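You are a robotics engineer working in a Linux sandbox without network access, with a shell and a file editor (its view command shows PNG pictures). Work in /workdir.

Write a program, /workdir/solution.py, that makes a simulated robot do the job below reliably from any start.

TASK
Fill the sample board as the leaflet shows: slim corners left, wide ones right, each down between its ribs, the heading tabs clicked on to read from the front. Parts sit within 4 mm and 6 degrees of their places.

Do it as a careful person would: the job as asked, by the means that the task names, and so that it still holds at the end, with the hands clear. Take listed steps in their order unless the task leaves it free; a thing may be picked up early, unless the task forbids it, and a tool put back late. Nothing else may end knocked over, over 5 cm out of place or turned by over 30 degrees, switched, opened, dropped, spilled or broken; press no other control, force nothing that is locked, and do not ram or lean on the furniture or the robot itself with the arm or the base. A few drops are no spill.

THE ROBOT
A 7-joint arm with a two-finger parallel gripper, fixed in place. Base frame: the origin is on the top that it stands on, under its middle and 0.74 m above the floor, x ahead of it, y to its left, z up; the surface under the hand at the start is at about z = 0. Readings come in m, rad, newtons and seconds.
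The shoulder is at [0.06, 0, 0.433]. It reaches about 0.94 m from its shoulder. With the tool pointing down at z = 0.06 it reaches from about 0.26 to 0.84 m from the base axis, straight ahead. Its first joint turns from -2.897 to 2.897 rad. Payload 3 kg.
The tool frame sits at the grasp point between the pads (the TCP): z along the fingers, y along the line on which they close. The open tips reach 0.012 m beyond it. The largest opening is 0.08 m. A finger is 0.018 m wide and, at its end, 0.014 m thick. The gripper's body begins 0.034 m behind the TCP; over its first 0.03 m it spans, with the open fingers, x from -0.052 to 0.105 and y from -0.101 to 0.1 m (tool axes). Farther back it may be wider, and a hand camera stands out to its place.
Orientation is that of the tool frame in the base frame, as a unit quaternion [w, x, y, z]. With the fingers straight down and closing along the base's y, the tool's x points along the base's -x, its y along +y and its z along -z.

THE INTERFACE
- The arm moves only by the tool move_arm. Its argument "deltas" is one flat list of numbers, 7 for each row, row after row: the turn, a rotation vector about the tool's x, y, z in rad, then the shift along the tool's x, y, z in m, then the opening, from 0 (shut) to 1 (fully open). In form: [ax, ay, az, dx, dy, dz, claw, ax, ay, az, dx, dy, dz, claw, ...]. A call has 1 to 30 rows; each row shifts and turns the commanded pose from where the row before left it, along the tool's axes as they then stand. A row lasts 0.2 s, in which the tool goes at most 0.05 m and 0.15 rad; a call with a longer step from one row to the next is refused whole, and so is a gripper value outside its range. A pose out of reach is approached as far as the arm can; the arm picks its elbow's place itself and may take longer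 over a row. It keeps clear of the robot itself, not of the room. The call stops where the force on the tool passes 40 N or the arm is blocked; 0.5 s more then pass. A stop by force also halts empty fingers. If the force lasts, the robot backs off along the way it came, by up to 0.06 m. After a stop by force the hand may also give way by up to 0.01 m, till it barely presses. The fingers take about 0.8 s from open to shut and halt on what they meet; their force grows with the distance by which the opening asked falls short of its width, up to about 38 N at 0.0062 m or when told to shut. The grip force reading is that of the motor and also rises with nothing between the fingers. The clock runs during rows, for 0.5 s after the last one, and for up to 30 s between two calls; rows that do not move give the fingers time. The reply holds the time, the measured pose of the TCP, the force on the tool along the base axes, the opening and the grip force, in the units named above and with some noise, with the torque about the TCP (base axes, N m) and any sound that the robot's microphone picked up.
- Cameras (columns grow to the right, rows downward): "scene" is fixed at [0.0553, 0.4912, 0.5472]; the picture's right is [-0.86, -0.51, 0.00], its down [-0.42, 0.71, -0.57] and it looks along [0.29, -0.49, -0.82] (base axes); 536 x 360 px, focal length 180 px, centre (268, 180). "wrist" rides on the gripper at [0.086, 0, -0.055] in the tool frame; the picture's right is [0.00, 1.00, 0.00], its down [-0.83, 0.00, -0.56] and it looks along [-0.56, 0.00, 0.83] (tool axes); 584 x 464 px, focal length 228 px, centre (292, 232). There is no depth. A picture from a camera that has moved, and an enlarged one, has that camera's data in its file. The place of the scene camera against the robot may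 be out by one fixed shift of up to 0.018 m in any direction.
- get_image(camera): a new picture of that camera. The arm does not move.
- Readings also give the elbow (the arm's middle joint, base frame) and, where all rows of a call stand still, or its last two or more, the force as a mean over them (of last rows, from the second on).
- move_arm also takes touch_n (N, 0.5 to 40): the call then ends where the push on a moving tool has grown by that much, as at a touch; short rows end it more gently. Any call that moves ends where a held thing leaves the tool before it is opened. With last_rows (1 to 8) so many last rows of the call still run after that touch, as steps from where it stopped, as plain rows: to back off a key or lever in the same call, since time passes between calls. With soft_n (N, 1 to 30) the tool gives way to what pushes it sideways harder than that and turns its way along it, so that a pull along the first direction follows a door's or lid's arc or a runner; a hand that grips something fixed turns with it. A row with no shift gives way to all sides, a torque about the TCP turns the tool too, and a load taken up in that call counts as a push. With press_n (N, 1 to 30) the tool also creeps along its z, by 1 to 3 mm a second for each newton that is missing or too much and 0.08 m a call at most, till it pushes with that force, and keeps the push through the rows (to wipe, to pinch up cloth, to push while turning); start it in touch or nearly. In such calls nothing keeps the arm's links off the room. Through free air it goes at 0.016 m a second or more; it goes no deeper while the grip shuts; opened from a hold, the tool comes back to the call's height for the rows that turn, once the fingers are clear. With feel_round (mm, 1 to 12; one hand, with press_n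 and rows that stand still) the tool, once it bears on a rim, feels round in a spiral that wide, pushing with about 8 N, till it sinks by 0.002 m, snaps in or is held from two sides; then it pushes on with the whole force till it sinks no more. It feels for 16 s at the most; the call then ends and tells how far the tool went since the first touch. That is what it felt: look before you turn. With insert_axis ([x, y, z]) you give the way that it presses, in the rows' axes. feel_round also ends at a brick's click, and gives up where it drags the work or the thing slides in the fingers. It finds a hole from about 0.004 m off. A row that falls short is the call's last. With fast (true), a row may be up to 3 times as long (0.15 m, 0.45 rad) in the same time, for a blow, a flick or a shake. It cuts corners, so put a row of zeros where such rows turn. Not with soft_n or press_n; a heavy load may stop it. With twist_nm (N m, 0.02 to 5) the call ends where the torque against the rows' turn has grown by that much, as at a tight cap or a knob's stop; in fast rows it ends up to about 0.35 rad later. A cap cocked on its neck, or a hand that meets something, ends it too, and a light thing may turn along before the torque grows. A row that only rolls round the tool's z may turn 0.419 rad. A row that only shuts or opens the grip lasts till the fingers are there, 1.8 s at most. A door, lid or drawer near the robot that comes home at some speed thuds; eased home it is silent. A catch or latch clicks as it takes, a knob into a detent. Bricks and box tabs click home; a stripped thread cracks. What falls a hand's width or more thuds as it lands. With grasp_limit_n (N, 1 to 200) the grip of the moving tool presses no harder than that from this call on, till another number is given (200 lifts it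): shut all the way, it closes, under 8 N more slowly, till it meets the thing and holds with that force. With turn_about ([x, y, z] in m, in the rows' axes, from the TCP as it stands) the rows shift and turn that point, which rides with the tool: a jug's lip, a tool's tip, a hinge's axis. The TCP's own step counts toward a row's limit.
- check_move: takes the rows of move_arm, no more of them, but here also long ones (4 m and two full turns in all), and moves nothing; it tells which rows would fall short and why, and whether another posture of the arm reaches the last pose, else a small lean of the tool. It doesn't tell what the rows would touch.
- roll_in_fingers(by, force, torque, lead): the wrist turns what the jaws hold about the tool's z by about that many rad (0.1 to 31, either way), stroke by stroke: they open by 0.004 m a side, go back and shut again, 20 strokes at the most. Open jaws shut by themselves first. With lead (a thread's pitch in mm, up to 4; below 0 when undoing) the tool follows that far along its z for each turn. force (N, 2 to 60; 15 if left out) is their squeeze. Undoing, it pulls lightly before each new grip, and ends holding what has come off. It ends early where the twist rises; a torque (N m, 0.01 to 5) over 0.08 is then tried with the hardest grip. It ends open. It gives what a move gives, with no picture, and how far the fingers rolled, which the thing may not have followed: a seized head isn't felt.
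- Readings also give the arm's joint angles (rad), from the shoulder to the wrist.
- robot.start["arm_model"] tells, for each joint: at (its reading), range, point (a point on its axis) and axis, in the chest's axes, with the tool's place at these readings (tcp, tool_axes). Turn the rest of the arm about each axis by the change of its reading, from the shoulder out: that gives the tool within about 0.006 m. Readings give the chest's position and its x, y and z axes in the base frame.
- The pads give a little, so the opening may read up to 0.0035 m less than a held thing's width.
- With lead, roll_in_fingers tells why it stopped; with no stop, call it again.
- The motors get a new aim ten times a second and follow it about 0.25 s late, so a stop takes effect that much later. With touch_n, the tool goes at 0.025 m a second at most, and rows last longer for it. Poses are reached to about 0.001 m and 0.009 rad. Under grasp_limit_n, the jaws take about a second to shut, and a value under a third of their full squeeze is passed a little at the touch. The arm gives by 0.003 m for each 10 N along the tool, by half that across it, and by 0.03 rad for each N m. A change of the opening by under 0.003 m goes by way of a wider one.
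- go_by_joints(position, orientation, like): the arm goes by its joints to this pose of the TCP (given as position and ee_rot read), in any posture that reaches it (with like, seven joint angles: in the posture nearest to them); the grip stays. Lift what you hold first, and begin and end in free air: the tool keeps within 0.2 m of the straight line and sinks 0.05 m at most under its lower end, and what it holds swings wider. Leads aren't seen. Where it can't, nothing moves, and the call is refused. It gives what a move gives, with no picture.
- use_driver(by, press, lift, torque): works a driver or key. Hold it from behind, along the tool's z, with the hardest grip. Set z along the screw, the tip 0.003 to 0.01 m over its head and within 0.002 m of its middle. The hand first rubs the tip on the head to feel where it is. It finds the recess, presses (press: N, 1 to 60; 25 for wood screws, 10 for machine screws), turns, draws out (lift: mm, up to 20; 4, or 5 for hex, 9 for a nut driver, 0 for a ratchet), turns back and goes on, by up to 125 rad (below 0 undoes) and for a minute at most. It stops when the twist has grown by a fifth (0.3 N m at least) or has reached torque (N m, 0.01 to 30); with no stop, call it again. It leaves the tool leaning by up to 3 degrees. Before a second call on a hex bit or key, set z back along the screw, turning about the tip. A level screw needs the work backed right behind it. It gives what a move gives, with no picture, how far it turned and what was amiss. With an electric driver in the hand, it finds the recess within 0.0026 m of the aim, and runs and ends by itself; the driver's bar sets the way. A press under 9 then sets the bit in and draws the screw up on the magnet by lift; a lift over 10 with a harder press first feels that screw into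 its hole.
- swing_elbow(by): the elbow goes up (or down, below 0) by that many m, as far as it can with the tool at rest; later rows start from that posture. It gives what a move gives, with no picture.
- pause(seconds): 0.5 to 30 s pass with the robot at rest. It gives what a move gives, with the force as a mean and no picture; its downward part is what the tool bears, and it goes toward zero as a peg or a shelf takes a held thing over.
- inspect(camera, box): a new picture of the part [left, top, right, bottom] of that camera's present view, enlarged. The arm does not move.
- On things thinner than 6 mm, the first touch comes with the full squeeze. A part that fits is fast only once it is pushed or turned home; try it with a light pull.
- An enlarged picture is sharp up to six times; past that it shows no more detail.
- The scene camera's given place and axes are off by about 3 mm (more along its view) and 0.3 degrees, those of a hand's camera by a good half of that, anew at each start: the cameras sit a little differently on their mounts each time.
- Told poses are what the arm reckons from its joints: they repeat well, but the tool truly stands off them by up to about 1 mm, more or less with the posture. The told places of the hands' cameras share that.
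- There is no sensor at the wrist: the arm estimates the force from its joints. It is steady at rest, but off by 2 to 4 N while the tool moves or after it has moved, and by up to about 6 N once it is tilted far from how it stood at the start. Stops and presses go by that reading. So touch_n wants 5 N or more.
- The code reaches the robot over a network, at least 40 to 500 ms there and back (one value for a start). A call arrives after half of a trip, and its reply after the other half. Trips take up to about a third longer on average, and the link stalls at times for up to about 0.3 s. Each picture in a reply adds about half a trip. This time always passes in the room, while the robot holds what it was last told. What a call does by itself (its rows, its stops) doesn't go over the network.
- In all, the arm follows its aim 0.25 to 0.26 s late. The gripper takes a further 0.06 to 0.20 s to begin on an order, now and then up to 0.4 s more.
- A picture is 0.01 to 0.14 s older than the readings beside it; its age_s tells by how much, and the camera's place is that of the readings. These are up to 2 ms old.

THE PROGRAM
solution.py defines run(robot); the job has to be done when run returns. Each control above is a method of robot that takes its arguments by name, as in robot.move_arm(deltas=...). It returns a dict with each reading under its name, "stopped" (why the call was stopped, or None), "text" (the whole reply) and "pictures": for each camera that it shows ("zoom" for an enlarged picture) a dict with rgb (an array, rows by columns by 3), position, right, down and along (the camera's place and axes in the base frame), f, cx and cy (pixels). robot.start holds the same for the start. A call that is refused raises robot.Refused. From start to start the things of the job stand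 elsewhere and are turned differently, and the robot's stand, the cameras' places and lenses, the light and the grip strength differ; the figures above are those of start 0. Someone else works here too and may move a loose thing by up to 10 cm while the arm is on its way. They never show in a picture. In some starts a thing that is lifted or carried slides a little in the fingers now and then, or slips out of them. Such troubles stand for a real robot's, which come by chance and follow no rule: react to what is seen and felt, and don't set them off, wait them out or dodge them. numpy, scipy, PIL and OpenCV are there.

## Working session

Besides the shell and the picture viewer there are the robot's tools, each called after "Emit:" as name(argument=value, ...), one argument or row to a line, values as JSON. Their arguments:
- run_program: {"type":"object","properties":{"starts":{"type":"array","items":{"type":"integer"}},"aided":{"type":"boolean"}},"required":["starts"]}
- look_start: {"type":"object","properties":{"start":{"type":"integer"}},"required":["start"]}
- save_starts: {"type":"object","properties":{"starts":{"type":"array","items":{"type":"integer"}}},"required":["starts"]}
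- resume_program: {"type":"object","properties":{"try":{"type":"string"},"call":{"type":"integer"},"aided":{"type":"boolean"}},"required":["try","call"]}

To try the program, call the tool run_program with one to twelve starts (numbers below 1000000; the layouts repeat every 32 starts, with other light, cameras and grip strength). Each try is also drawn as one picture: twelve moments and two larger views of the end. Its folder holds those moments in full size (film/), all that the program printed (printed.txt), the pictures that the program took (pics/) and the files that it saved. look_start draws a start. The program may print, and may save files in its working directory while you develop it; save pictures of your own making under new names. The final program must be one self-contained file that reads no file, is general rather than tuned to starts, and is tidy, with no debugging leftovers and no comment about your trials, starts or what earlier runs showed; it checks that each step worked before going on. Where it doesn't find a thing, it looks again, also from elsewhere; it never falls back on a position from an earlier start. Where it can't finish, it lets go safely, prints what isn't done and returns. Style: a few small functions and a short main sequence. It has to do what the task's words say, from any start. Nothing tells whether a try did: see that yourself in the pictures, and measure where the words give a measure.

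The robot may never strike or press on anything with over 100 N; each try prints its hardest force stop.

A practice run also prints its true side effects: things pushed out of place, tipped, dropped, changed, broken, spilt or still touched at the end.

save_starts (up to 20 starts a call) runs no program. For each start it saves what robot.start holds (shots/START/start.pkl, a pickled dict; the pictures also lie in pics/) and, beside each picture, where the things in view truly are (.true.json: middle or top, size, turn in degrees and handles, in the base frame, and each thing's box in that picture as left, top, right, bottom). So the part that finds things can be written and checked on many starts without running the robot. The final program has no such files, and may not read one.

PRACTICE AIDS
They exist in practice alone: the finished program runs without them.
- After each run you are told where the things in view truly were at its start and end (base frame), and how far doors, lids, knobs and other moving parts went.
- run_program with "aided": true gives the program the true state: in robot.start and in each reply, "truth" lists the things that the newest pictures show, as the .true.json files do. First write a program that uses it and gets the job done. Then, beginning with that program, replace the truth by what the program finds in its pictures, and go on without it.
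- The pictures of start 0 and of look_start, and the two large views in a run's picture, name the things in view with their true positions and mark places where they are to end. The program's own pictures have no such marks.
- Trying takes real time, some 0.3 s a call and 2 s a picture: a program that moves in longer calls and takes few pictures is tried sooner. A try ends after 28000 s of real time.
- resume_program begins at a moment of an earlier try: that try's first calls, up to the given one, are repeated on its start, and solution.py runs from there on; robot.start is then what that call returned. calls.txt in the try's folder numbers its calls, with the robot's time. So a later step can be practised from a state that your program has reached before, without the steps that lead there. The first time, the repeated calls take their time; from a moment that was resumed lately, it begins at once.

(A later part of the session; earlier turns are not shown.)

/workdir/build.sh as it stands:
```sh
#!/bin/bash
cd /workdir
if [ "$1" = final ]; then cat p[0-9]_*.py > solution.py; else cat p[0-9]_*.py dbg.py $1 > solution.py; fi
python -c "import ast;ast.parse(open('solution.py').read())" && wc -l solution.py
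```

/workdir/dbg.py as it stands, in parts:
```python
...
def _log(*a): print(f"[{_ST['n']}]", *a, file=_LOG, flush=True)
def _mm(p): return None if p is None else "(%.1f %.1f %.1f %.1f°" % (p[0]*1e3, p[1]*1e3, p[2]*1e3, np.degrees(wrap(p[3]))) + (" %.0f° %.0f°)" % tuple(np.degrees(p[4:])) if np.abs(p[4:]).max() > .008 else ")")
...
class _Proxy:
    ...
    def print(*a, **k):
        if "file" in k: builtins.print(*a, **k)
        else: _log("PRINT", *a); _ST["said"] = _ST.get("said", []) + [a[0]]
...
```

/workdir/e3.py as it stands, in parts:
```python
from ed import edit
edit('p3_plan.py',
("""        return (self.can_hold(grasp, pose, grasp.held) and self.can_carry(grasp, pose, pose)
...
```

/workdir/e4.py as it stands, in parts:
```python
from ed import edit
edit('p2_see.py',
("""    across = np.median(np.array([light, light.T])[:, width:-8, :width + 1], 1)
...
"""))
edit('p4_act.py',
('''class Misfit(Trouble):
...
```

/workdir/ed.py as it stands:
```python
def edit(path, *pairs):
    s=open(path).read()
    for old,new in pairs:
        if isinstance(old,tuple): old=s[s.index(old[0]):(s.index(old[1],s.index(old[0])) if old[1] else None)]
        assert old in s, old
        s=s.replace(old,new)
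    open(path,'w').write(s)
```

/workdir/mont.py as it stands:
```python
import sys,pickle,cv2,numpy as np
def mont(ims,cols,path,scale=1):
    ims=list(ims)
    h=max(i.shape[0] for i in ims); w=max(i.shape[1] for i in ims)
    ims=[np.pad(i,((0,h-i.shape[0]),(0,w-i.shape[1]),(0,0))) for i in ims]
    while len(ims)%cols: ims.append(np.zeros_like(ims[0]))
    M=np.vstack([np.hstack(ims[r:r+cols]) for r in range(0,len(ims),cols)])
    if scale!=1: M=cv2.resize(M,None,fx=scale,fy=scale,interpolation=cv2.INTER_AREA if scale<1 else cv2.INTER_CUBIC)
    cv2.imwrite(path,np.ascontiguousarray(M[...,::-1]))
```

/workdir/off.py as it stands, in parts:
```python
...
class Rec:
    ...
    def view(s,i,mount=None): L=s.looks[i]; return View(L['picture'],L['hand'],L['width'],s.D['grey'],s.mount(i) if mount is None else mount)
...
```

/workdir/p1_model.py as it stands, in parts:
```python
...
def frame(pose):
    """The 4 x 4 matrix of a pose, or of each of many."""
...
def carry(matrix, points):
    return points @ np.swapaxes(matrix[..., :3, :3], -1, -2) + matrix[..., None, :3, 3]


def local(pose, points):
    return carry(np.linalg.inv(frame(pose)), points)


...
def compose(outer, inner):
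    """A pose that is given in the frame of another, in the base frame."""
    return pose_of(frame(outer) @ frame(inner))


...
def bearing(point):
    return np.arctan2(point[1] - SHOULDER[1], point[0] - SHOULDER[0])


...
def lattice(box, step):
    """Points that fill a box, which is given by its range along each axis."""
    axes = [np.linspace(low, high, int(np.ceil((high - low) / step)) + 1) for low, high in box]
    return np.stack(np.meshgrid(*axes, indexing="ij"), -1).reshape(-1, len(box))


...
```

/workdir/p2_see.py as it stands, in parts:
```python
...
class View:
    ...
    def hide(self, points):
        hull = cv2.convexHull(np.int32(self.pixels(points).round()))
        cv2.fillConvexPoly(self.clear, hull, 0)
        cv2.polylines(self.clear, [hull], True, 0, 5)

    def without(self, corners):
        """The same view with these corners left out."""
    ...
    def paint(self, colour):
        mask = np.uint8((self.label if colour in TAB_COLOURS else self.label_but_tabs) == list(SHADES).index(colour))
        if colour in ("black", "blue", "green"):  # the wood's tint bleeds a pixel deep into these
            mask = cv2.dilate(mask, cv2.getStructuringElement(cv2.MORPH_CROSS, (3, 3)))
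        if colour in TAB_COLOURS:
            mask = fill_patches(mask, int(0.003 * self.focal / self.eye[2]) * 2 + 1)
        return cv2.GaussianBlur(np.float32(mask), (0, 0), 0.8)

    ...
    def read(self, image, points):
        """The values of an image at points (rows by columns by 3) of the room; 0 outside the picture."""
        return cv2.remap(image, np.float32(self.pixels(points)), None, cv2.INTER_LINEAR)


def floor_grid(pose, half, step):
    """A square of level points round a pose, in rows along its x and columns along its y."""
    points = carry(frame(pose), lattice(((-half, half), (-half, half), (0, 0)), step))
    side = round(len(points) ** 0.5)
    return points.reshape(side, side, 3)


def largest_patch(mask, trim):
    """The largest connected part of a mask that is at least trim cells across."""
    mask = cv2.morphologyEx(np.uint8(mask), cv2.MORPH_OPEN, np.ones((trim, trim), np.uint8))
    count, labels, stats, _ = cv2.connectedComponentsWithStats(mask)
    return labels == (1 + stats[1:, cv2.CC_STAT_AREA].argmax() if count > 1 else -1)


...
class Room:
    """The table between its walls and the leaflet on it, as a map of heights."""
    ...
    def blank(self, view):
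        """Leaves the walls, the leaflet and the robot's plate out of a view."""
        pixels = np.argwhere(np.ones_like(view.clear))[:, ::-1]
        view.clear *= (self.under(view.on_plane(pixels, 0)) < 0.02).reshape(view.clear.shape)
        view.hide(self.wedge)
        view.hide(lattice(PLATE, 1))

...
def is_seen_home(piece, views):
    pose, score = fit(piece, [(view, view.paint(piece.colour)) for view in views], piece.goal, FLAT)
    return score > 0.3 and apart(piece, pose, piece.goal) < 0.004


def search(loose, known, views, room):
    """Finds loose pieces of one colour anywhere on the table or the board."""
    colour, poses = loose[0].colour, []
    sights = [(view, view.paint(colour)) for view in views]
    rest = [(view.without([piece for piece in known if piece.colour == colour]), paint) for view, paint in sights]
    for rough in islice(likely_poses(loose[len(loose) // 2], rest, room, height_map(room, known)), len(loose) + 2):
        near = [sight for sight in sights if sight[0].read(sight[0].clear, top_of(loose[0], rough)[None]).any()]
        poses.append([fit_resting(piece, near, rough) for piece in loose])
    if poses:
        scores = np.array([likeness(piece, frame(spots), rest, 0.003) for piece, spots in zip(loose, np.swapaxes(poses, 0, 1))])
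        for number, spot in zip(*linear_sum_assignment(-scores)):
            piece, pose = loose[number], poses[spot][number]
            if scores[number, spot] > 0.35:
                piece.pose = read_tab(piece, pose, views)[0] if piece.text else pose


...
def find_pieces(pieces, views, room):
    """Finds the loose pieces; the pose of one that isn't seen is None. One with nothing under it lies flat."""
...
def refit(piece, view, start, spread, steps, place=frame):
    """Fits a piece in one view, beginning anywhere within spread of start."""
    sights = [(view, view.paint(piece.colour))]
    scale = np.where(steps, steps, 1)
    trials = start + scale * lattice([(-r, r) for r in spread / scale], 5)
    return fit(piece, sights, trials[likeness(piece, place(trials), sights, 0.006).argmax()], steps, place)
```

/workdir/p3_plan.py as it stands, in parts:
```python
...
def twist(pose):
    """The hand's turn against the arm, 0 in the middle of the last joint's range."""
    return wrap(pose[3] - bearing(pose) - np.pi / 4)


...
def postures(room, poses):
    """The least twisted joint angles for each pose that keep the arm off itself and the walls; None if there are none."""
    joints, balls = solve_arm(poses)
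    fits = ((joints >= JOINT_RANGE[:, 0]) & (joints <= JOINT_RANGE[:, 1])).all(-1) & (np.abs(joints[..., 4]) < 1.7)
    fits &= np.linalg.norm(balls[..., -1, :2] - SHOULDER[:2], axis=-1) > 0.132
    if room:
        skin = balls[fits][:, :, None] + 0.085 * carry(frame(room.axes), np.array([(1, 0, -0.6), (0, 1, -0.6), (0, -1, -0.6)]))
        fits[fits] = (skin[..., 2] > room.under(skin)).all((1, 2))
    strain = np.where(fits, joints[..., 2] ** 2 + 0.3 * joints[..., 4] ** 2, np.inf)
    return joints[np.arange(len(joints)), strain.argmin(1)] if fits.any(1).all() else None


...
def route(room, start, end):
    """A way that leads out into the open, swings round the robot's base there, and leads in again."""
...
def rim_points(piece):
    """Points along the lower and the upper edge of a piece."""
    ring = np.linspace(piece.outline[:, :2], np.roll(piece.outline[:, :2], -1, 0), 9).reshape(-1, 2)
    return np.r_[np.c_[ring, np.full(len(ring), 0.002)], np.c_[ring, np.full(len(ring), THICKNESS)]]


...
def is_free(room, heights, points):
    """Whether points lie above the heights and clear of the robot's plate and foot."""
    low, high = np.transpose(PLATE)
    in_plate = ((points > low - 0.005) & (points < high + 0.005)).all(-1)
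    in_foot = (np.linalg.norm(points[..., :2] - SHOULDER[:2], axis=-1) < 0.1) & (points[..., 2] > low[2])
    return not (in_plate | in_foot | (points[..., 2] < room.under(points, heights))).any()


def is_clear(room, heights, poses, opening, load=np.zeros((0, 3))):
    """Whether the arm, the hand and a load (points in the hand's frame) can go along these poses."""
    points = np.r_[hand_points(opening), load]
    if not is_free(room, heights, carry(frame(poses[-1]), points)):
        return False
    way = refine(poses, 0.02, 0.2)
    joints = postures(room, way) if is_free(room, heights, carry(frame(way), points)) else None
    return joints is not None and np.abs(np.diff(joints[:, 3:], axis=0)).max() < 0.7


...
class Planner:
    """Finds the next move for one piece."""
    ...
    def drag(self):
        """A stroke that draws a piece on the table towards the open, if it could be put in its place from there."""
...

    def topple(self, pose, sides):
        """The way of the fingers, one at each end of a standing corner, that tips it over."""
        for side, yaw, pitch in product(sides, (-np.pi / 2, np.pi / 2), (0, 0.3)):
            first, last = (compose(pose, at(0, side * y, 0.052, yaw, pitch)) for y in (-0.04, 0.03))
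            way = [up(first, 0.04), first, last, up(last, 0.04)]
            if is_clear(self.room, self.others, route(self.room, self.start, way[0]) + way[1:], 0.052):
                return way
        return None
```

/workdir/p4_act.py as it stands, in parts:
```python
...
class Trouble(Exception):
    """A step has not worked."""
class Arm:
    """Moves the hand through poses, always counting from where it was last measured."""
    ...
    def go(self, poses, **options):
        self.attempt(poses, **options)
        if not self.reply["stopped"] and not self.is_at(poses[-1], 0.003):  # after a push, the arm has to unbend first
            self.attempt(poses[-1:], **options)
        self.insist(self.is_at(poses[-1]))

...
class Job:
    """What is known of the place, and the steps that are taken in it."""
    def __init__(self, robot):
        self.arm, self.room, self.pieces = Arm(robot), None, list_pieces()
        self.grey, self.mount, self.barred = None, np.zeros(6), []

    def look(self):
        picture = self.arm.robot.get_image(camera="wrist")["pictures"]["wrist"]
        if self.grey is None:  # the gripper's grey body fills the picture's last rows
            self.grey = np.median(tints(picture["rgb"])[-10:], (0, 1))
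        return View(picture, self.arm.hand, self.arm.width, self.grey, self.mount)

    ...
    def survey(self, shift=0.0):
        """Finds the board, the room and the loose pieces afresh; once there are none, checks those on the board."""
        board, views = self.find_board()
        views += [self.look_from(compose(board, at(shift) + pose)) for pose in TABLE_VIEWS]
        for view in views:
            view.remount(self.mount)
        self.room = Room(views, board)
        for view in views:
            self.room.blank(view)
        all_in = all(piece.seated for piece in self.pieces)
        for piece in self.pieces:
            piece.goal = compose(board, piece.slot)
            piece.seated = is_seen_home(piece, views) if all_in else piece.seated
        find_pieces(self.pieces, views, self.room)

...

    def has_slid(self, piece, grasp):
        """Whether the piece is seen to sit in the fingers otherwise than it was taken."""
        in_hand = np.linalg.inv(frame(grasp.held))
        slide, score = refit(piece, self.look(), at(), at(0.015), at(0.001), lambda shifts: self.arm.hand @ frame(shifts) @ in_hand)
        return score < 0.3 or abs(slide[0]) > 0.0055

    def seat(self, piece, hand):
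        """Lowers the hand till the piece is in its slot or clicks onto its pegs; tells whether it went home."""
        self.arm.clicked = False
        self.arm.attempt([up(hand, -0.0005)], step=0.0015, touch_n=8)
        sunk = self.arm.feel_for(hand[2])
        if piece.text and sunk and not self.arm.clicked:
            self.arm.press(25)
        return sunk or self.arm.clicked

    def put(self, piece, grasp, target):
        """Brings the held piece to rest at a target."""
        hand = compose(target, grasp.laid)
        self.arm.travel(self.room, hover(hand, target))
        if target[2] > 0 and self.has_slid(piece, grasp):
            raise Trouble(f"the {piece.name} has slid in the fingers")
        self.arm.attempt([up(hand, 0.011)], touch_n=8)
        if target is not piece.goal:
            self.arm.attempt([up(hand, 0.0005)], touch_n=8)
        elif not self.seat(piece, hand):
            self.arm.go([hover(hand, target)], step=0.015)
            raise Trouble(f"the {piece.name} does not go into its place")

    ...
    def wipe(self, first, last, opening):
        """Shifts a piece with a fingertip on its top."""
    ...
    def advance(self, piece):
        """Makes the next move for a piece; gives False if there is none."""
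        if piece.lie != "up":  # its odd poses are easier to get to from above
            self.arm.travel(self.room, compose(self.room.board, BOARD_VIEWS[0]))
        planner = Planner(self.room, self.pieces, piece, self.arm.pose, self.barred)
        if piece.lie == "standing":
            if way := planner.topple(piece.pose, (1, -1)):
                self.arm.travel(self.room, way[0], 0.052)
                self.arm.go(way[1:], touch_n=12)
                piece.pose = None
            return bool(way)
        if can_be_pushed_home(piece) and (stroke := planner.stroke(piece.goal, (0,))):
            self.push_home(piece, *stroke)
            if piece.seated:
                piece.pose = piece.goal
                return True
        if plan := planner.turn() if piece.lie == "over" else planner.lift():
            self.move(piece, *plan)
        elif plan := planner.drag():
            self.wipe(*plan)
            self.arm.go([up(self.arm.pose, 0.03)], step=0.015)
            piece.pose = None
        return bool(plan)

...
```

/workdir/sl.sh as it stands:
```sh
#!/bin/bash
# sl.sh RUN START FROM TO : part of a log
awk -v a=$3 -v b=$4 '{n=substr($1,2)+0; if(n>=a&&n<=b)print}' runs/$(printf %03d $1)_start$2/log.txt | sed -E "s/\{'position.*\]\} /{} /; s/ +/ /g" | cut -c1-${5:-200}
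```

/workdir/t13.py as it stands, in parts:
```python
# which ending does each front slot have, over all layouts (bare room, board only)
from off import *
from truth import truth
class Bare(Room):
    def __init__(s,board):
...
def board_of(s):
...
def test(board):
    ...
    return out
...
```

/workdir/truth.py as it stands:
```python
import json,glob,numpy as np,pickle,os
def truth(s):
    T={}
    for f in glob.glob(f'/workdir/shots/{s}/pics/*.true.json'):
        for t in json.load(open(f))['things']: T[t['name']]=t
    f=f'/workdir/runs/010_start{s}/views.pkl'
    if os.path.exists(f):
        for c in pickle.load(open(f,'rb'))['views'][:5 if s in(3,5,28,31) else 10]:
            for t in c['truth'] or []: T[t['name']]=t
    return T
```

View /workdir/v/a.png

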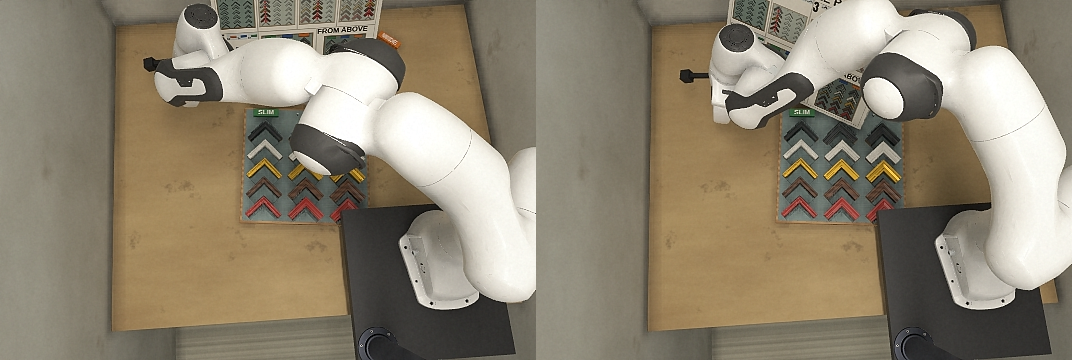

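```bash
cd /workdir && ./sl.sh 21 29 40 110 200 | cut -c1-170
```

```text
[40] POSTURE [-0.67 -0.03 0.25 2.56 -0.23 1.07 -0.29] [-0.32 -0.03 -0.1 2.57 -0.24 1.07 -0.28]
[40] go_by_joints 0 [364.3, -172.4, 260.1] w80.0 F [0.0, -1.0, -2.0] q4 2.57 side 6 t40 
[41] go_by_joints 0 [334.1, -155.5, 260.3] w80.0 F [3.0, 1.0, -1.0] q4 2.67 side 1 t41 
[42] FOUND slim red:(470.8 384.6 0.0 138.1°); slim brown:(203.0 480.1 0.0 162.7°); slim gold:(353.7 -275.0 0.0 117.7°); slim white:(400.5 384.6 0.0 132.9°); slim black:(3
[42] CHOOSE slim red corner up at (470.8 384.6 0.0 138.1°) grasp (33.0 4.5 19.9 90.0° -14° 0°) w 0.066 to goal
[43] go_by_joints 0 [364.2, -172.1, 260.2] w80.0 F [2.0, 1.0, -1.0] q4 2.56 side 6 t66 
[44] move_arm 1 [364.2, -172.0, 260.3] w80.0 F [2.0, 1.0, -1.0] q4 2.56 side 6 t67 
[45] go_by_joints 0 [404.1, -63.9, 211.0] w80.0 F [2.0, -1.0, -1.0] q4 2.77 side 5 t68 
[46] go_by_joints 0 [418.7, 53.8, 160.6] w80.0 F [-1.0, 0.0, -2.0] q4 2.80 side -6 t70 
[47] go_by_joints 0 [451.1, 205.9, 111.2] w80.0 F [0.0, -1.0, -0.0] q4 2.51 side -12 t73 
[48] go_by_joints 0 [443.5, 403.8, 62.0] w80.0 F [-0.0, 0.0, -1.0] q4 1.90 side -9 t74 
[49] go_by_joints 0 [443.5, 403.7, 61.9] w80.0 F [-1.0, 2.0, -1.0] q4 1.90 side -9 t75 
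[50] refit slim red corner pic 11 score 0.92 moved (-0.2 -0.8 0.0 0.6°) err (0.0 -0.6 0.0 0.7°) true-goal None
[51] move_arm 2 {'touch_n': 8} [442.7, 402.3, 19.6] w80.0 F [-1.0, -0.0, -0.0] q4 1.85 side -11 t78 
[52] move_arm 1 [442.8, 402.4, 19.9] w65.2 F [-0.0, 0.0, -1.0] q4 1.85 side -11 t79 
[53] move_arm 3 [442.3, 401.6, 61.8] w65.2 F [-1.0, 1.0, 1.0] q4 1.91 side -13 t80 
[54] go_by_joints 0 [367.2, 374.8, 61.7] w65.2 F [2.0, -0.0, -2.0] q4 2.17 side -12 t81 
[55] go_by_joints 0 [299.7, 339.8, 61.7] w65.2 F [1.0, 0.0, -2.0] q4 2.41 side -15 t82 
[56] go_by_joints 0 [240.2, 300.1, 61.9] w65.2 F [-0.0, 2.0, -1.0] q4 2.61 side -10 t84 
[57] go_by_joints 0 [210.4, 250.4, 62.4] w65.2 F [0.0, 2.0, -4.0] q4 2.78 side -21 t85 
[58] held slim red corner pic 12 score 0.70 moved (0.5 0.0 0.0 0.0°) err (-0.7 -1.0 0.6 0.0°) true-goal (-0.2 0.6 28.0 -0.0°)
[59] move_arm 1 {'touch_n': 8} [211.8, 250.8, 44.1] w65.2 F [-2.0, 1.0, -3.0] q4 2.74 side -19 t86 
[60] move_arm 8 {'touch_n': 8} [211.3, 251.2, 38.8] w65.2 F [0.0, -0.0, -1.0] q4 2.73 side -23 t88 stopped in row 7: the force on the tool changed by as much as was asked
[61] move_arm 4 {'press_n': 10} [211.3, 251.3, 38.7] w65.2 F [0.0, -2.0, 9.0] q4 2.73 side -25 t90 
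[62] move_arm 4 {'press_n': 10} [211.6, 251.4, 38.7] w65.2 F [-3.0, -3.0, 12.0] q4 2.73 side -25 t91 
[63] move_arm 4 {'press_n': 10} [211.7, 251.8, 38.5] w65.2 F [-1.0, -5.0, 9.0] q4 2.73 side -25 t92 
[64] move_arm 4 {'press_n': 10} [211.6, 252.1, 38.5] w65.2 F [4.0, -4.0, 12.0] q4 2.73 side -25 t94 
[65] move_arm 4 {'press_n': 10} [211.0, 251.9, 38.4] w65.2 F [3.0, -2.0, 8.0] q4 2.73 side -25 t95 
[66] move_arm 4 {'press_n': 10} [210.9, 251.8, 38.4] w65.2 F [1.0, 3.0, 10.0] q4 2.73 side -25 t96 
[67] move_arm 4 {'press_n': 10} [211.4, 251.1, 38.6] w65.2 F [-2.0, 1.0, 11.0] q4 2.73 side -25 t98 
[68] move_arm 4 {'press_n': 10} [212.6, 251.0, 38.8] w65.2 F [-4.0, -2.0, 9.0] q4 2.73 side -24 t99 
[69] move_arm 4 {'press_n': 10} [213.4, 252.0, 38.6] w65.2 F [-2.0, -5.0, 12.0] q4 2.73 side -24 t100 
[70] move_arm 4 {'press_n': 10} [213.6, 252.7, 38.5] w65.2 F [2.0, -6.0, 12.0] q4 2.73 side -24 t102 
[71] move_arm 4 {'press_n': 10} [212.5, 254.4, 38.3] w65.2 F [5.0, -4.0, 10.0] q4 2.73 side -25 t103 
[72] move_arm 4 {'press_n': 10} [212.2, 254.5, 38.4] w65.2 F [5.0, -2.0, 10.0] q4 2.73 side -25 t104 
[73] move_arm 4 {'press_n': 10} [210.4, 254.3, 38.6] w65.2 F [5.0, 0.0, 10.0] q4 2.73 side -25 t106 
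[74] move_arm 4 {'press_n': 10} [209.0, 253.5, 38.7] w65.2 F [2.0, 4.0, 10.0] q4 2.73 side -26 t107 
[75] move_arm 4 {'press_n': 10} [208.8, 251.8, 38.6] w65.2 F [1.0, 4.0, 11.0] q4 2.74 side -26 t109 
[76] move_arm 4 {'press_n': 10} [209.6, 250.4, 38.7] w65.2 F [-2.0, 4.0, 13.0] q4 2.74 side -26 t110 
[77] move_arm 4 {'press_n': 10} [210.3, 249.3, 38.7] w65.2 F [-3.0, 4.0, 9.0] q4 2.74 side -26 t111 
[78] move_arm 4 {'press_n': 10} [211.6, 248.7, 38.4] w65.2 F [-4.0, 2.0, 10.0] q4 2.74 side -26 t113 
[79] move_arm 4 {'press_n': 10} [213.1, 249.2, 38.7] w65.2 F [-3.0, -0.0, 8.0] q4 2.73 side -25 t114 
[80] move_arm 4 {'press_n': 10} [214.8, 250.1, 38.6] w65.2 F [-5.0, -0.0, 10.0] q4 2.73 side -25 t115 
[81] move_arm 4 {'press_n': 10} [215.5, 251.8, 38.4] w65.2 F [-3.0, -2.0, 9.0] q4 2.72 side -25 t117 
[82] move_arm 4 {'press_n': 10} [214.9, 254.0, 38.6] w65.2 F [-0.0, -3.0, 8.0] q4 2.72 side -25 t118 
[83] move_arm 4 {'press_n': 10} [213.9, 255.5, 38.5] w65.2 F [2.0, -2.0, 13.0] q4 2.72 side -26 t120 
[84] move_arm 4 {'press_n': 10} [212.3, 256.3, 38.4] w65.2 F [1.0, -0.0, 9.0] q4 2.72 side -27 t121 
[85] move_arm 4 {'press_n': 10} [209.9, 256.4, 38.4] w65.2 F [3.0, 0.0, 8.0] q4 2.73 side -27 t122 
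[86] move_arm 4 {'press_n': 10} [209.7, 256.3, 38.4] w65.2 F [2.0, 3.0, 10.0] q4 2.73 side -27 t124 
[87] move_arm 4 {'press_n': 10} [207.7, 255.3, 38.5] w65.2 F [3.0, 5.0, 10.0] q4 2.73 side -28 t125 
[88] move_arm 4 {'press_n': 10} [206.9, 253.4, 38.4] w65.2 F [1.0, 6.0, 11.0] q4 2.74 side -28 t126 
[89] move_arm 4 {'press_n': 10} [207.1, 250.7, 38.5] w65.2 F [-1.0, 5.0, 8.0] q4 2.74 side -28 t128 
[90] move_arm 4 {'press_n': 10} [207.6, 248.5, 38.7] w65.2 F [-1.0, 5.0, 8.0] q4 2.75 side -27 t129 
[91] move_arm 4 {'press_n': 10} [208.1, 247.9, 38.5] w65.2 F [-5.0, 4.0, 12.0] q4 2.75 side -28 t130 
[92] move_arm 4 {'press_n': 10} [210.1, 246.8, 38.6] w65.2 F [-2.0, 2.0, 9.0] q4 2.75 side -27 t132 
[93] move_arm 4 {'press_n': 10} [212.2, 246.7, 38.6] w65.2 F [-4.0, 0.0, 10.0] q4 2.74 side -26 t133 
[94] move_arm 4 {'press_n': 10} [212.8, 246.6, 38.5] w65.2 F [-4.0, -2.0, 9.0] q4 2.74 side -26 t134 
[95] move_arm 4 {'press_n': 10} [214.8, 248.8, 38.5] w65.2 F [-5.0, -4.0, 10.0] q4 2.73 side -26 t136 
[95] SEAT slim red corner False (3.9 -1.7 4.6 0.3°) False
[96] move_arm 2 [211.1, 250.1, 58.6] w65.2 F [-2.0, 2.0, -0.0] q4 2.77 side -23 t137 
[97] move_arm 1 [211.6, 250.5, 61.9] w65.2 F [-1.0, 1.0, -1.0] q4 2.77 side -24 t138 
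[98] go_by_joints 0 [241.0, 299.8, 61.7] w65.2 F [1.0, 0.0, -2.0] q4 2.61 side -11 t139 
[99] go_by_joints 0 [300.8, 339.9, 62.3] w65.2 F [-1.0, 0.0, -3.0] q4 2.41 side -14 t140 
[100] go_by_joints 0 [368.6, 374.7, 61.8] w65.2 F [-1.0, 0.0, -2.0] q4 2.17 side -12 t141 
[101] go_by_joints 0 [443.1, 402.4, 62.3] w65.2 F [0.0, 2.0, -3.0] q4 1.91 side -11 t142 
[102] go_by_joints 0 [442.9, 402.4, 62.3] w65.2 F [0.0, 2.0, -3.0] q4 1.91 side -11 t143 
[103] move_arm 2 {'touch_n': 8} [443.4, 402.6, 19.7] w65.2 F [-1.0, -2.0, -0.0] q4 1.85 side -15 t145 
[103] PRINT Trying again: the slim red corner does not go into its place.
[104] move_arm 1 {'touch_n': 8} [443.6, 402.8, 19.5] w65.2 F [-1.0, -2.0, 0.0] q4 1.85 side -15 t146 stopped in row 1: the force on the tool changed by as much as was ask
[105] move_arm 1 [442.9, 402.1, 19.5] w74.2 F [-1.0, -1.0, -2.0] q4 1.85 side -15 t147 
[106] move_arm 5 [442.3, 402.6, 84.8] w74.2 F [-1.0, 0.0, -0.0] q4 1.94 side -18 t149 
[107] move_arm 1 [442.4, 402.7, 84.8] w80.0 F [-0.0, 0.0, -0.0] q4 1.93 side -18 t150 
[108] go_by_joints 0 [449.9, 315.4, 135.8] w80.0 F [-1.0, 0.0, -0.0] q4 2.30 side -5 t151 
[109] go_by_joints 0 [445.6, 236.1, 186.6] w80.0 F [-1.0, 1.0, -1.0] q4 2.56 side -0 t153 
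[110] go_by_joints 0 [433.5, 166.0, 238.2] w80.0 F [-2.0, 0.0, -3.0] q4 2.65 side 3 t156 
```

View /workdir/runs/021_start29/film.png

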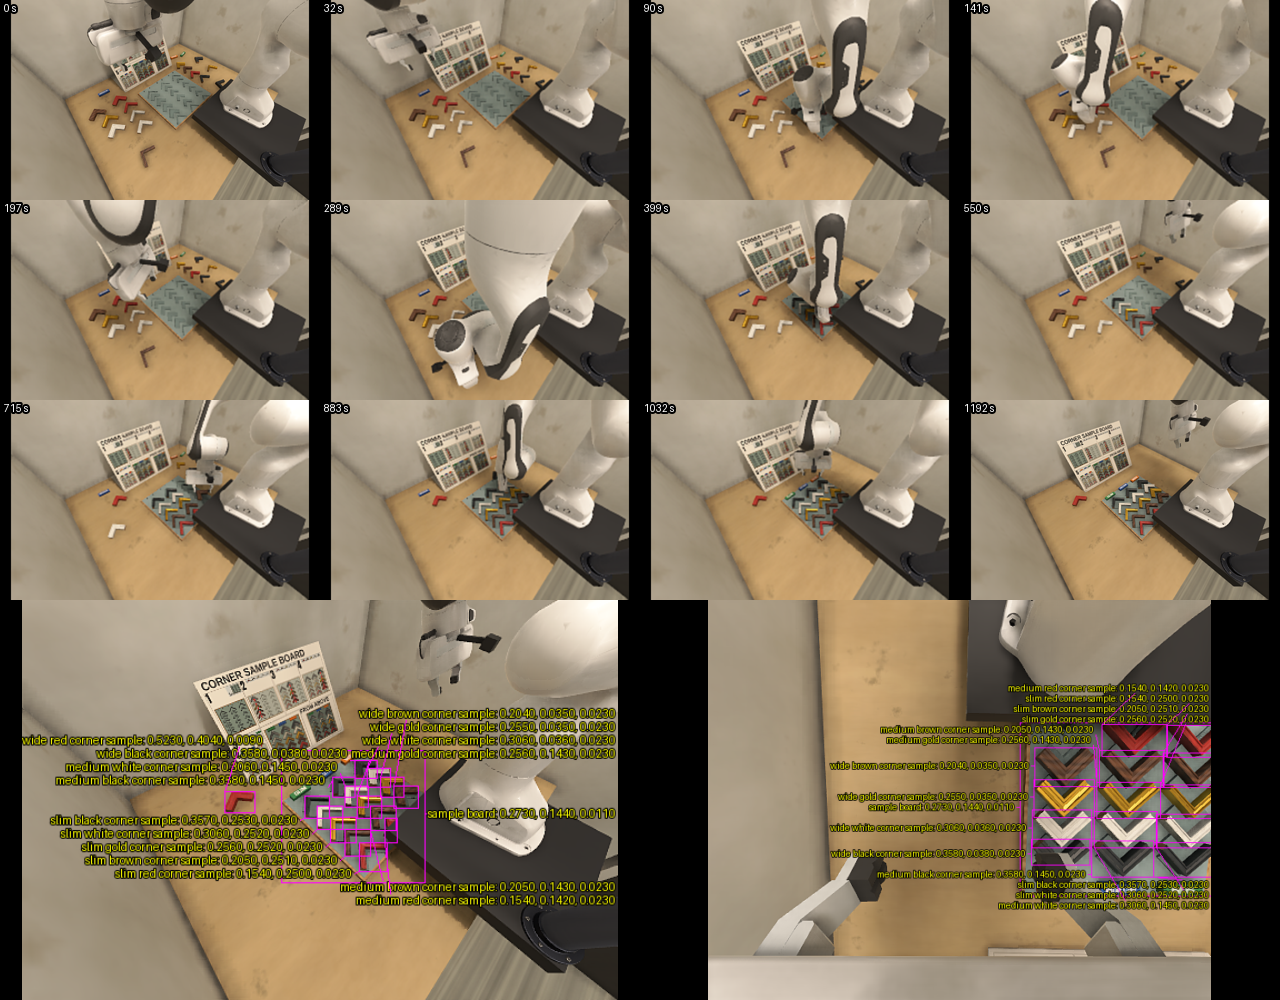

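```bash
cd /workdir && cat > t32.py <<'E'
import glob,re,numpy as np
from truth import truth
for f in sorted(glob.glob('runs/*/log.txt')):
    L=open(f).read().split('\n'); s=int(f.split('start')[1].split('/')[0])
    c=[(l.split()[0],[float(x) for x in re.search(r'\(([-\d. ]+)°',l).group(1).split()]) for l in L if ' CAL ' in l and re.search(r'\(([-\d. ]+)°',l)]
    if not c: continue
    try: t=np.array(truth(s%32)['sample board']['centre'][:2])*1e3
    except Exception: t=np.array(c[0][1][:2])
    out=[]; prev=t
    for n,p in c:
        d=np.linalg.norm(np.array(p[:2])-prev)
        if d>6: out.append((n,round(d),p))
        prev=np.array(p[:2])
    gone=[l.split()[0]+l.split('the ')[1][:14] for l in L if 'not where it was' in l]
    if out or gone: print(f[5:-8],out,gone)
E
python t32.py; ls runs | grep -c start; ls runs/*/log.txt | wc -l
```

```text
017_start10 [] ['[545]wide red corne', '[598]wide red corne', '[652]wide red corne']
017_start2 [('[2663]', 19, [344.3, 281.8, 0.0, -0.8])] ['[722]wide brown cor', '[778]wide brown cor', '[834]wide brown cor', '[890]wide brown cor', '[946]wide brown cor']
017_start5 [] ['[610]slim tab is no']
017_start7 [] ['[1869]slim tab is no']
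018_start10 [] ['[360]medium black c']
021_start10 [] ['[262]medium black c']
021_start22 [] ['[567]wide red corne']
021_start23 [] ['[506]medium tab is ']
021_start29 [('[140]', 60, [272.6, 144.4, 0.0, 1.2])] ['[355]medium red cor']
58
38
```

```bash
cd /workdir && cat > t33.py <<'E'
from off import *
def wrong(view,board):
    grid = floor_grid(up(board, FELT_Z), 0.25, 0.003)
    outside = (np.abs(local(board, grid)[..., :2]) - FELT_HALF).max(-1)
    wood, felt = (view.read(view.paint(c) * view.clear, grid) > 0.6 for c in ("table", "felt"))
    a=largest_patch(wood & (outside < -0.003),3).sum(); b=largest_patch(felt & (outside > RIM + 0.003), 3).sum()
    return a,b
rng=np.random.default_rng(0)
for run,s in [(21,29),(21,10),(21,5),(21,23),(21,26),(19,13),(19,19),(19,20),(19,21),(21,22)]:
    R=Rec(run,s); out=[]; miss=0; n=0; jobs={}
    for i,F in R.fits.items():
        if not F['held']: continue
        k=max(j for j,S in enumerate(R.surveys) if S['pic']<i)
        if k not in jobs: jobs[k]=R.job(k)
        job=jobs[k]; v=R.view(i); job.room.blank(v)
        out.append('%d/%d'%wrong(v,job.room.board))
        for a in np.arange(8)*np.pi/4:
            n+=1; miss+=sum(wrong(v,job.room.board+.03*at(np.cos(a),np.sin(a))))<100
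    print(run,s,' '.join(out),'missed',miss,n,flush=True)
E
python t33.py
```

```text
21 29 74/419 0/0 0/0 0/0 0/0 0/0 0/0 0/0 0/0 0/0 0/0 21/0 35/0 46/0 25/0 0/159 9/325 9/0 missed 8 144
21 10 0/0 0/0 0/0 0/0 0/0 0/0 0/0 33/0 9/0 0/0 9/0 25/0 47/0 42/0 18/0 0/124 0/314 0/0 missed 9 144
21 5 0/0 0/0 0/0 0/0 0/0 0/0 9/0 12/0 12/0 0/0 45/0 48/0 40/0 14/0 14/0 0/0 9/0 0/0 missed 30 144
21 23 0/0 9/0 0/0 0/0 0/0 12/0 0/0 21/0 18/0 0/0 0/0 29/0 50/0 32/0 18/0 0/115 0/0 9/0 missed 9 144
21 26 0/0 0/0 0/0 0/0 0/0 0/0 28/0 26/0 9/0 0/0 32/0 37/0 45/0 27/0 24/0 9/72 9/146 0/0 missed 22 144
19 13 0/0 0/0 0/0 0/0 0/0 0/0 0/0 0/0 29/0 0/0 0/0 18/0 18/0 49/0 44/0 15/0 0/130 0/287 9/0 missed 16 152
19 19 0/0 0/0 0/0 0/0 0/0 0/0 40/0 35/0 0/0 0/0 0/0 29/0 52/0 46/0 15/0 14/156 14/374 9/0 missed 11 144
19 20 0/0 0/0 0/0 0/0 0/0 0/0 35/0 27/0 0/0 22/0 21/0 9/0 36/0 9/0 25/0 0/184 0/0 0/0 missed 13 144
19 21 0/0 0/0 0/0 0/0 0/0 17/0 37/0 22/0 0/0 0/0 14/0 0/0 40/0 23/0 12/0 0/43 9/255 9/0 9/0 9/0 9/0 missed 18 168
21 22 0/0 0/0 0/0 0/0 0/0 0/0 29/0 37/0 19/0 9/0 0/0 0/0 14/0 21/0 48/0 30/0 24/0 9/222 0/0 missed 19 152
```

```bash
cd /workdir && python - <<'E'
s=open('t33.py').read()
s=s.replace("job.room.blank(v)\n","job.room.blank(v); p={p.name:p for p in job.pieces}[F['piece']]; v.hide(carry(F['M0'],rim_points(p)))\n")
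open('t33.py','w').write(s)
E
python t33.py
```

```text
21 29 74/416 0/0 0/0 0/0 0/0 0/0 0/0 0/0 0/0 0/0 0/0 21/0 35/0 46/0 18/0 0/0 9/0 9/0 missed 13 144
21 10 0/0 0/0 0/0 0/0 0/0 0/0 0/0 33/0 9/0 0/0 9/0 25/0 47/0 42/0 18/0 0/0 0/0 0/0 missed 12 144
21 5 0/0 0/0 0/0 0/0 0/0 0/0 9/0 12/0 12/0 0/0 45/0 48/0 40/0 9/0 9/0 0/0 9/0 0/0 missed 35 144
21 23 0/0 0/0 0/0 0/0 0/0 12/0 0/0 21/0 18/0 0/0 0/0 29/0 50/0 32/0 18/0 0/0 0/0 9/0 missed 13 144
21 26 0/0 0/0 0/0 0/0 0/0 0/0 28/0 26/0 0/0 0/0 32/0 37/0 45/0 27/0 14/0 9/0 9/0 0/0 missed 28 144
19 13 0/0 0/0 0/0 0/0 0/0 0/0 0/0 0/0 29/0 0/0 0/0 18/0 18/0 49/0 44/0 15/0 0/0 0/0 9/0 missed 23 152
19 19 0/0 0/0 0/0 0/0 0/0 0/0 40/0 35/0 0/0 0/0 0/0 29/0 52/0 46/0 15/0 14/0 14/0 9/0 missed 17 144
19 20 0/0 0/0 0/0 0/0 0/0 0/0 35/0 27/0 0/0 9/0 21/0 9/0 36/0 9/0 9/0 0/0 0/0 0/0 missed 16 144
19 21 0/0 0/0 0/0 0/0 0/0 17/0 37/0 22/0 0/0 0/0 14/0 0/0 40/0 23/0 12/0 0/0 9/0 9/0 9/0 9/0 9/0 missed 24 168
21 22 0/0 0/0 0/0 0/0 0/0 0/0 29/0 37/0 19/0 9/0 0/0 0/0 14/0 21/0 48/0 30/0 12/0 9/0 0/0 missed 22 152
```

```bash
cd /workdir && cat ed.py && for f in p1_model p2_see p3_plan p4_act; do cp $f.py old/${f}_f.py; done; python - <<'E'
s=open('t33.py').read()
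s=s.replace("v.hide(carry(F['M0'],rim_points(p)))\n","v.hide(carry(F['M0'],rim_points(p)))\n        done=[q for q in job.pieces[:job.pieces.index(p)] if not q.text]\n        for q in done: q.pose=q.goal\n        v=v.without(done)\n").replace("<100","<60")
open('t33.py','w').write(s)
E
python t33.py
```

```text
def edit(path, *pairs):
    s=open(path).read()
    for old,new in pairs:
        if isinstance(old,tuple): old=s[s.index(old[0]):(s.index(old[1],s.index(old[0])) if old[1] else None)]
        assert old in s, old
        s=s.replace(old,new)
    open(path,'w').write(s)
21 29 74/416 0/0 0/0 0/0 0/0 0/0 0/0 0/0 0/0 0/0 0/0 0/0 0/0 0/0 0/0 0/0 0/0 0/0 missed 5 144
21 10 0/0 0/0 0/0 0/0 0/0 0/0 0/0 0/0 0/0 0/0 0/0 0/0 0/0 0/0 0/0 0/0 0/0 0/0 missed 4 144
21 5 0/0 0/0 0/0 0/0 0/0 0/0 0/0 0/0 0/0 0/0 0/0 0/0 0/0 0/0 0/0 0/0 0/0 0/0 missed 16 144
21 23 0/0 0/0 0/0 0/0 0/0 0/0 0/0 0/0 0/0 0/0 0/0 0/0 0/0 0/0 0/0 0/0 0/0 0/0 missed 4 144
21 26 0/0 0/0 0/0 0/0 0/0 0/0 0/0 0/0 0/0 0/0 0/0 0/0 0/0 0/0 0/0 0/0 0/0 0/0 missed 12 144
19 13 0/0 0/0 0/0 0/0 0/0 0/0 0/0 0/0 0/0 0/0 0/0 0/0 0/0 0/0 0/0 0/0 0/0 0/0 0/0 missed 6 152
19 19 0/0 0/0 0/0 0/0 0/0 0/0 0/0 0/0 0/0 0/0 0/0 0/0 0/0 0/0 0/0 0/0 0/0 0/0 missed 7 144
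19 20 0/0 0/0 0/0 0/0 0/0 0/0 0/0 0/0 0/0 0/0 0/0 0/0 0/0 0/0 0/0 0/0 0/0 0/0 missed 6 144
19 21 0/0 0/0 0/0 0/0 0/0 0/0 0/0 0/0 0/0 0/0 0/0 0/0 0/0 0/0 0/0 0/0 0/0 0/0 0/0 0/0 0/0 missed 12 168
21 22 0/0 0/0 0/0 0/0 0/0 0/0 0/0 0/0 0/0 0/0 0/0 0/0 0/0 0/0 0/0 0/0 0/0 0/0 0/0 missed 14 152
```

```bash
cd /workdir && python - <<'E'
from ed import edit
edit('p2_see.py',
("def search(loose, known, views, room):", '''def shows_board(view, room, pieces):
    """Whether felt and wood are seen where they belong, which they aren't if the board has been moved."""
    room.blank(view)
    for piece in pieces:
        if piece.pose is not None:
            view.hide(carry(frame(piece.pose), rim_points(piece)))
    grid = floor_grid(up(room.board, FELT_Z), 0.25, 0.003)
    outside = (np.abs(local(room.board, grid)[..., :2]) - FELT_HALF).max(-1)
    wood, felt = (view.read(view.paint(colour) * view.clear, grid) > 0.6 for colour in ("table", "felt"))
    return largest_patch(wood & (outside < -0.003) | felt & (outside > RIM + 0.003), 3).sum() < 60


def search(loose, known, views, room):'''))
edit('p3_plan.py',
("    fits &= np.linalg.norm(balls[..., -1, :2] - SHOULDER[:2], axis=-1) > 0.132\n",
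 "    fits &= np.linalg.norm(balls[..., -1, :2] - SHOULDER[:2], axis=-1) > 0.132\n"
 "    fits &= np.abs(joints[..., 6] + np.pi / 4 + twist(poses.T)[:, None]) < np.pi  # not a full turn off\n"),
("    if not is_free(room, heights, carry(frame(poses[-1]), points)):\n",
 "    if abs(twist(poses[-1])) > 3 or not is_free(room, heights, carry(frame(poses[-1]), points)):\n"),
("    def topple(self, pose, sides):", '''    def tow(self, home):
        """A stroke of the shut fingers on the felt that draws a shifted board a little way back towards home."""
        board = self.room.board
        gap = np.hypot(*(home - board)[:2])
        spots = lattice(((-0.14, 0.14), (-0.14, 0.14), (FELT_Z + RIB + 0.013,) * 2), 0.02)
        heading = at(*board[:2], yaw=np.arctan2(*(home - board)[1::-1]))
        spots = sorted(carry(frame(board), spots), key=lambda spot: np.abs(local(heading, spot[None])[0, :2] - (0.2, 0)) @ (1, 2))
        for spot, turn in product(spots if gap > 0.01 else (), (0, 0.8, 1.6)):
            first = at(*spot, bearing(spot) + turn)
            last = first + at(*(home - board)[:2]) * min(0.03 / gap, 1)
            if is_clear(self.room, self.heights, route(self.room, self.start, up(first, 0.03)) + [first, last], 0):
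                return first, last, 0
        return None

    def topple(self, pose, sides):'''))
edit('p4_act.py',
("        self.grey, self.mount, self.barred = None, np.zeros(6), []\n",
 "        self.grey, self.mount, self.home, self.barred = None, np.zeros(6), None, []\n"),
(("        self.room = Room(views, board)\n","        find_pieces(self.pieces"),
'''        shifted = self.room and np.hypot(*(board - self.room.board)[:2]) > 0.01
        self.room, self.home = Room(views, board), self.home if self.room else board
        for view in views:
            self.room.blank(view)
        all_in = all(piece.seated for piece in self.pieces)
        for piece in self.pieces:
            piece.goal = compose(board, piece.slot)
            if piece.seated and (all_in or shifted):
                piece.seated = is_seen_home(piece, views)
'''),
(("    def has_slid(self, piece, grasp):","    def seat(self"),
'''    def check_carry(self, piece, grasp):
        """Sees whether the piece still sits in the fingers as it was taken, and the board is still in its place."""
        view, in_hand = self.look(), np.linalg.inv(frame(grasp.held))
        slide, score = refit(piece, view, at(), at(0.015), at(0.001), lambda shifts: self.arm.hand @ frame(shifts) @ in_hand)
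        if score < 0.3 or abs(slide[0]) > 0.0055:
            raise Trouble(f"the {piece.name} has slid in the fingers")
        view.hide(carry(self.arm.hand @ in_hand, rim_points(piece)))
        if not self.barred and not shows_board(view, self.room, self.pieces):
            raise Trouble("the board has been moved")

'''),
('''        if target[2] > 0 and self.has_slid(piece, grasp):
            raise Trouble(f"the {piece.name} has slid in the fingers")
''','''        if target[2] > 0:
            self.check_carry(piece, grasp)
'''),
("        elif plan := planner.drag():\n","        elif plan := planner.drag() or not self.barred and planner.tow(self.home):\n"),
)
E
cat > x_tow.py <<'E'

def _run(robot):
    job = Job(robot); job.survey()
    old = Arm.press
    for force, (x, y) in ((8, (.05, 0)), (15, (-.05, 0)), (8, (0, .05)), (15, (0, -.05))):
        Arm.press = lambda s, f, shift=at(): old(s, force, shift)
        b = job.room.board
        plan = Planner(job.room, job.pieces, job.pieces[0], job.arm.pose, []).tow(b + at(x, y))
        _log("TOW", force, x, y, _mm(plan[0]), _mm(plan[1]))
        job.wipe(*plan); job.arm.go([up(job.arm.pose, .03)], step=.015)
        job.survey(); _log("TOWED", _mm(job.room.board - b))
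E
./build.sh x_tow.py; python t13.py 2>&1 | cut -c1-200
```

```text
1257 solution.py
0 (349 233 0 3° 0° 0°) []
1 (293 234 0 1° 0° 0°) ['wide red 34 p0.70']
2 (363 286 0 -3° 0° 0°) []
3 (347 -163 0 -49° 0° 0°) []
4 (308 232 0 0° 0° 0°) ['wide red 20 p0.70']
5 (367 -73 0 -1° 0° 0°) []
6 (332 137 0 -1° 0° 0°) ['wide red 12 p0.55']
7 (344 331 0 -1° 0° 0°) []
8 (354 296 0 -1° 0° 0°) []
9 (302 249 0 1° 0° 0°) ['wide red 20 p0.70']
10 (272 280 0 4° 0° 0°) ['wide red 34 p0.55']
11 (334 140 0 -5° 0° 0°) ['wide red 12 p0.70']
12 (356 35 0 4° 0° 0°) []
13 (303 242 0 -1° 0° 0°) ['wide red 20 p0.70']
14 (363 -67 0 0° 0° 0°) []
15 (360 236 0 -2° 0° 0°) []
16 (357 245 0 0° 0° 0°) []
17 (302 231 0 0° 0° 0°) ['wide red 20 p0.70']
18 (361 132 0 2° 0° 0°) []
19 (309 238 0 3° 0° 0°) ['wide red 27 p0.70']
20 (324 137 0 1° 0° 0°) ['medium red 12 p0.55', 'wide red 12 p0.70']
21 (308 288 0 -5° 0° 0°) []
22 (287 283 0 -5° 0° 0°) ['wide red 12 p0.55']
23 (298 241 0 2° 0° 0°) ['wide red 27 p0.55']
24 (292 279 0 0° 0° 0°) ['wide red 20 p0.55']
25 (356 133 0 -3° 0° 0°) []
26 (356 239 0 3° 0° 0°) []
27 (270 283 0 0° 0° 0°) ['wide red 34 p0.55']
28 (354 -66 0 -5° 0° 0°) []
29 (329 125 0 1° 0° 0°) ['medium red 20 p0.30']
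30 (288 238 0 -2° 0° 0°) ['wide red 34 p0.70']
31 (369 36 0 -1° 0° 0°) []
```

Emit:
run_program(
  starts=[15],
  aided=true,
)

```text
start 15: the program ran to its end; ended at 417 s after 275 calls; force stops 8, the hardest at 40 N; side effects: none; picture: runs/023_start15/film.png
truly, at the start (base frame, m): sample board middle [0.36, 0.236, 0.011], turned -92.0 degrees; slim black corner sample middle [0.232, -0.005, 0.009], turned -78.0 degrees; slim white corner sample middle [0.373, 0.486, 0.009], turned -92.0 degrees; slim gold corner sample middle [0.37, -0.179, 0.009], turned -94.0 degrees; slim brown corner sample middle [0.208, 0.627, 0.009], turned -119.0 degrees; slim red corner sample middle [0.443, 0.483, 0.009], turned -87.0 degrees; medium black corner sample middle [0.236, -0.16, 0.009], turned -107.0 degrees; medium white corner sample middle [0.291, 0.479, 0.009], turned -85.0 degrees; medium gold corner sample middle [0.459, 0.637, 0.009], turned -89.0 degrees; medium brown corner sample middle [0.441, -0.016, 0.009], turned -89.0 degrees; medium red corner sample middle [0.371, -0.013, 0.009], turned -94.0 degrees; wide black corner sample middle [0.447, -0.137, 0.009], turned -94.0 degrees; wide white corner sample middle [0.369, 0.608, 0.009], turned -92.0 degrees; wide gold corner sample middle [0.509, -0.017, 0.009], turned -87.0 degrees; wide brown corner sample middle [0.55, 0.64, 0.009], turned -108.0 degrees; wide red corner sample middle [0.509, 0.484, 0.009], turned -89.0 degrees
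truly, at the end (base frame, m): sample board middle [0.364, 0.237, 0.011], turned -92.0 degrees; slim black corner sample middle [0.232, -0.005, 0.009], turned -78.0 degrees; slim white corner sample middle [0.373, 0.486, 0.009], turned -92.0 degrees; slim gold corner sample middle [0.37, -0.179, 0.009], turned -94.0 degrees; slim brown corner sample middle [0.208, 0.627, 0.009], turned -119.0 degrees; slim red corner sample middle [0.443, 0.483, 0.009], turned -87.0 degrees; medium black corner sample middle [0.236, -0.16, 0.009], turned -107.0 degrees; medium white corner sample middle [0.291, 0.479, 0.009], turned -85.0 degrees; medium gold corner sample middle [0.459, 0.637, 0.009], turned -89.0 degrees; medium brown corner sample middle [0.441, -0.016, 0.009], turned -89.0 degrees; medium red corner sample middle [0.371, -0.013, 0.009], turned -94.0 degrees; wide black corner sample middle [0.447, -0.137, 0.009], turned -94.0 degrees; wide white corner sample middle [0.369, 0.608, 0.009], turned -92.0 degrees; wide gold corner sample middle [0.509, -0.017, 0.009], turned -87.0 degrees; wide brown corner sample middle [0.55, 0.64, 0.009], turned -108.0 degrees; wide red corner sample middle [0.509, 0.484, 0.009], turned -89.0 degrees
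0 prints; last:
```

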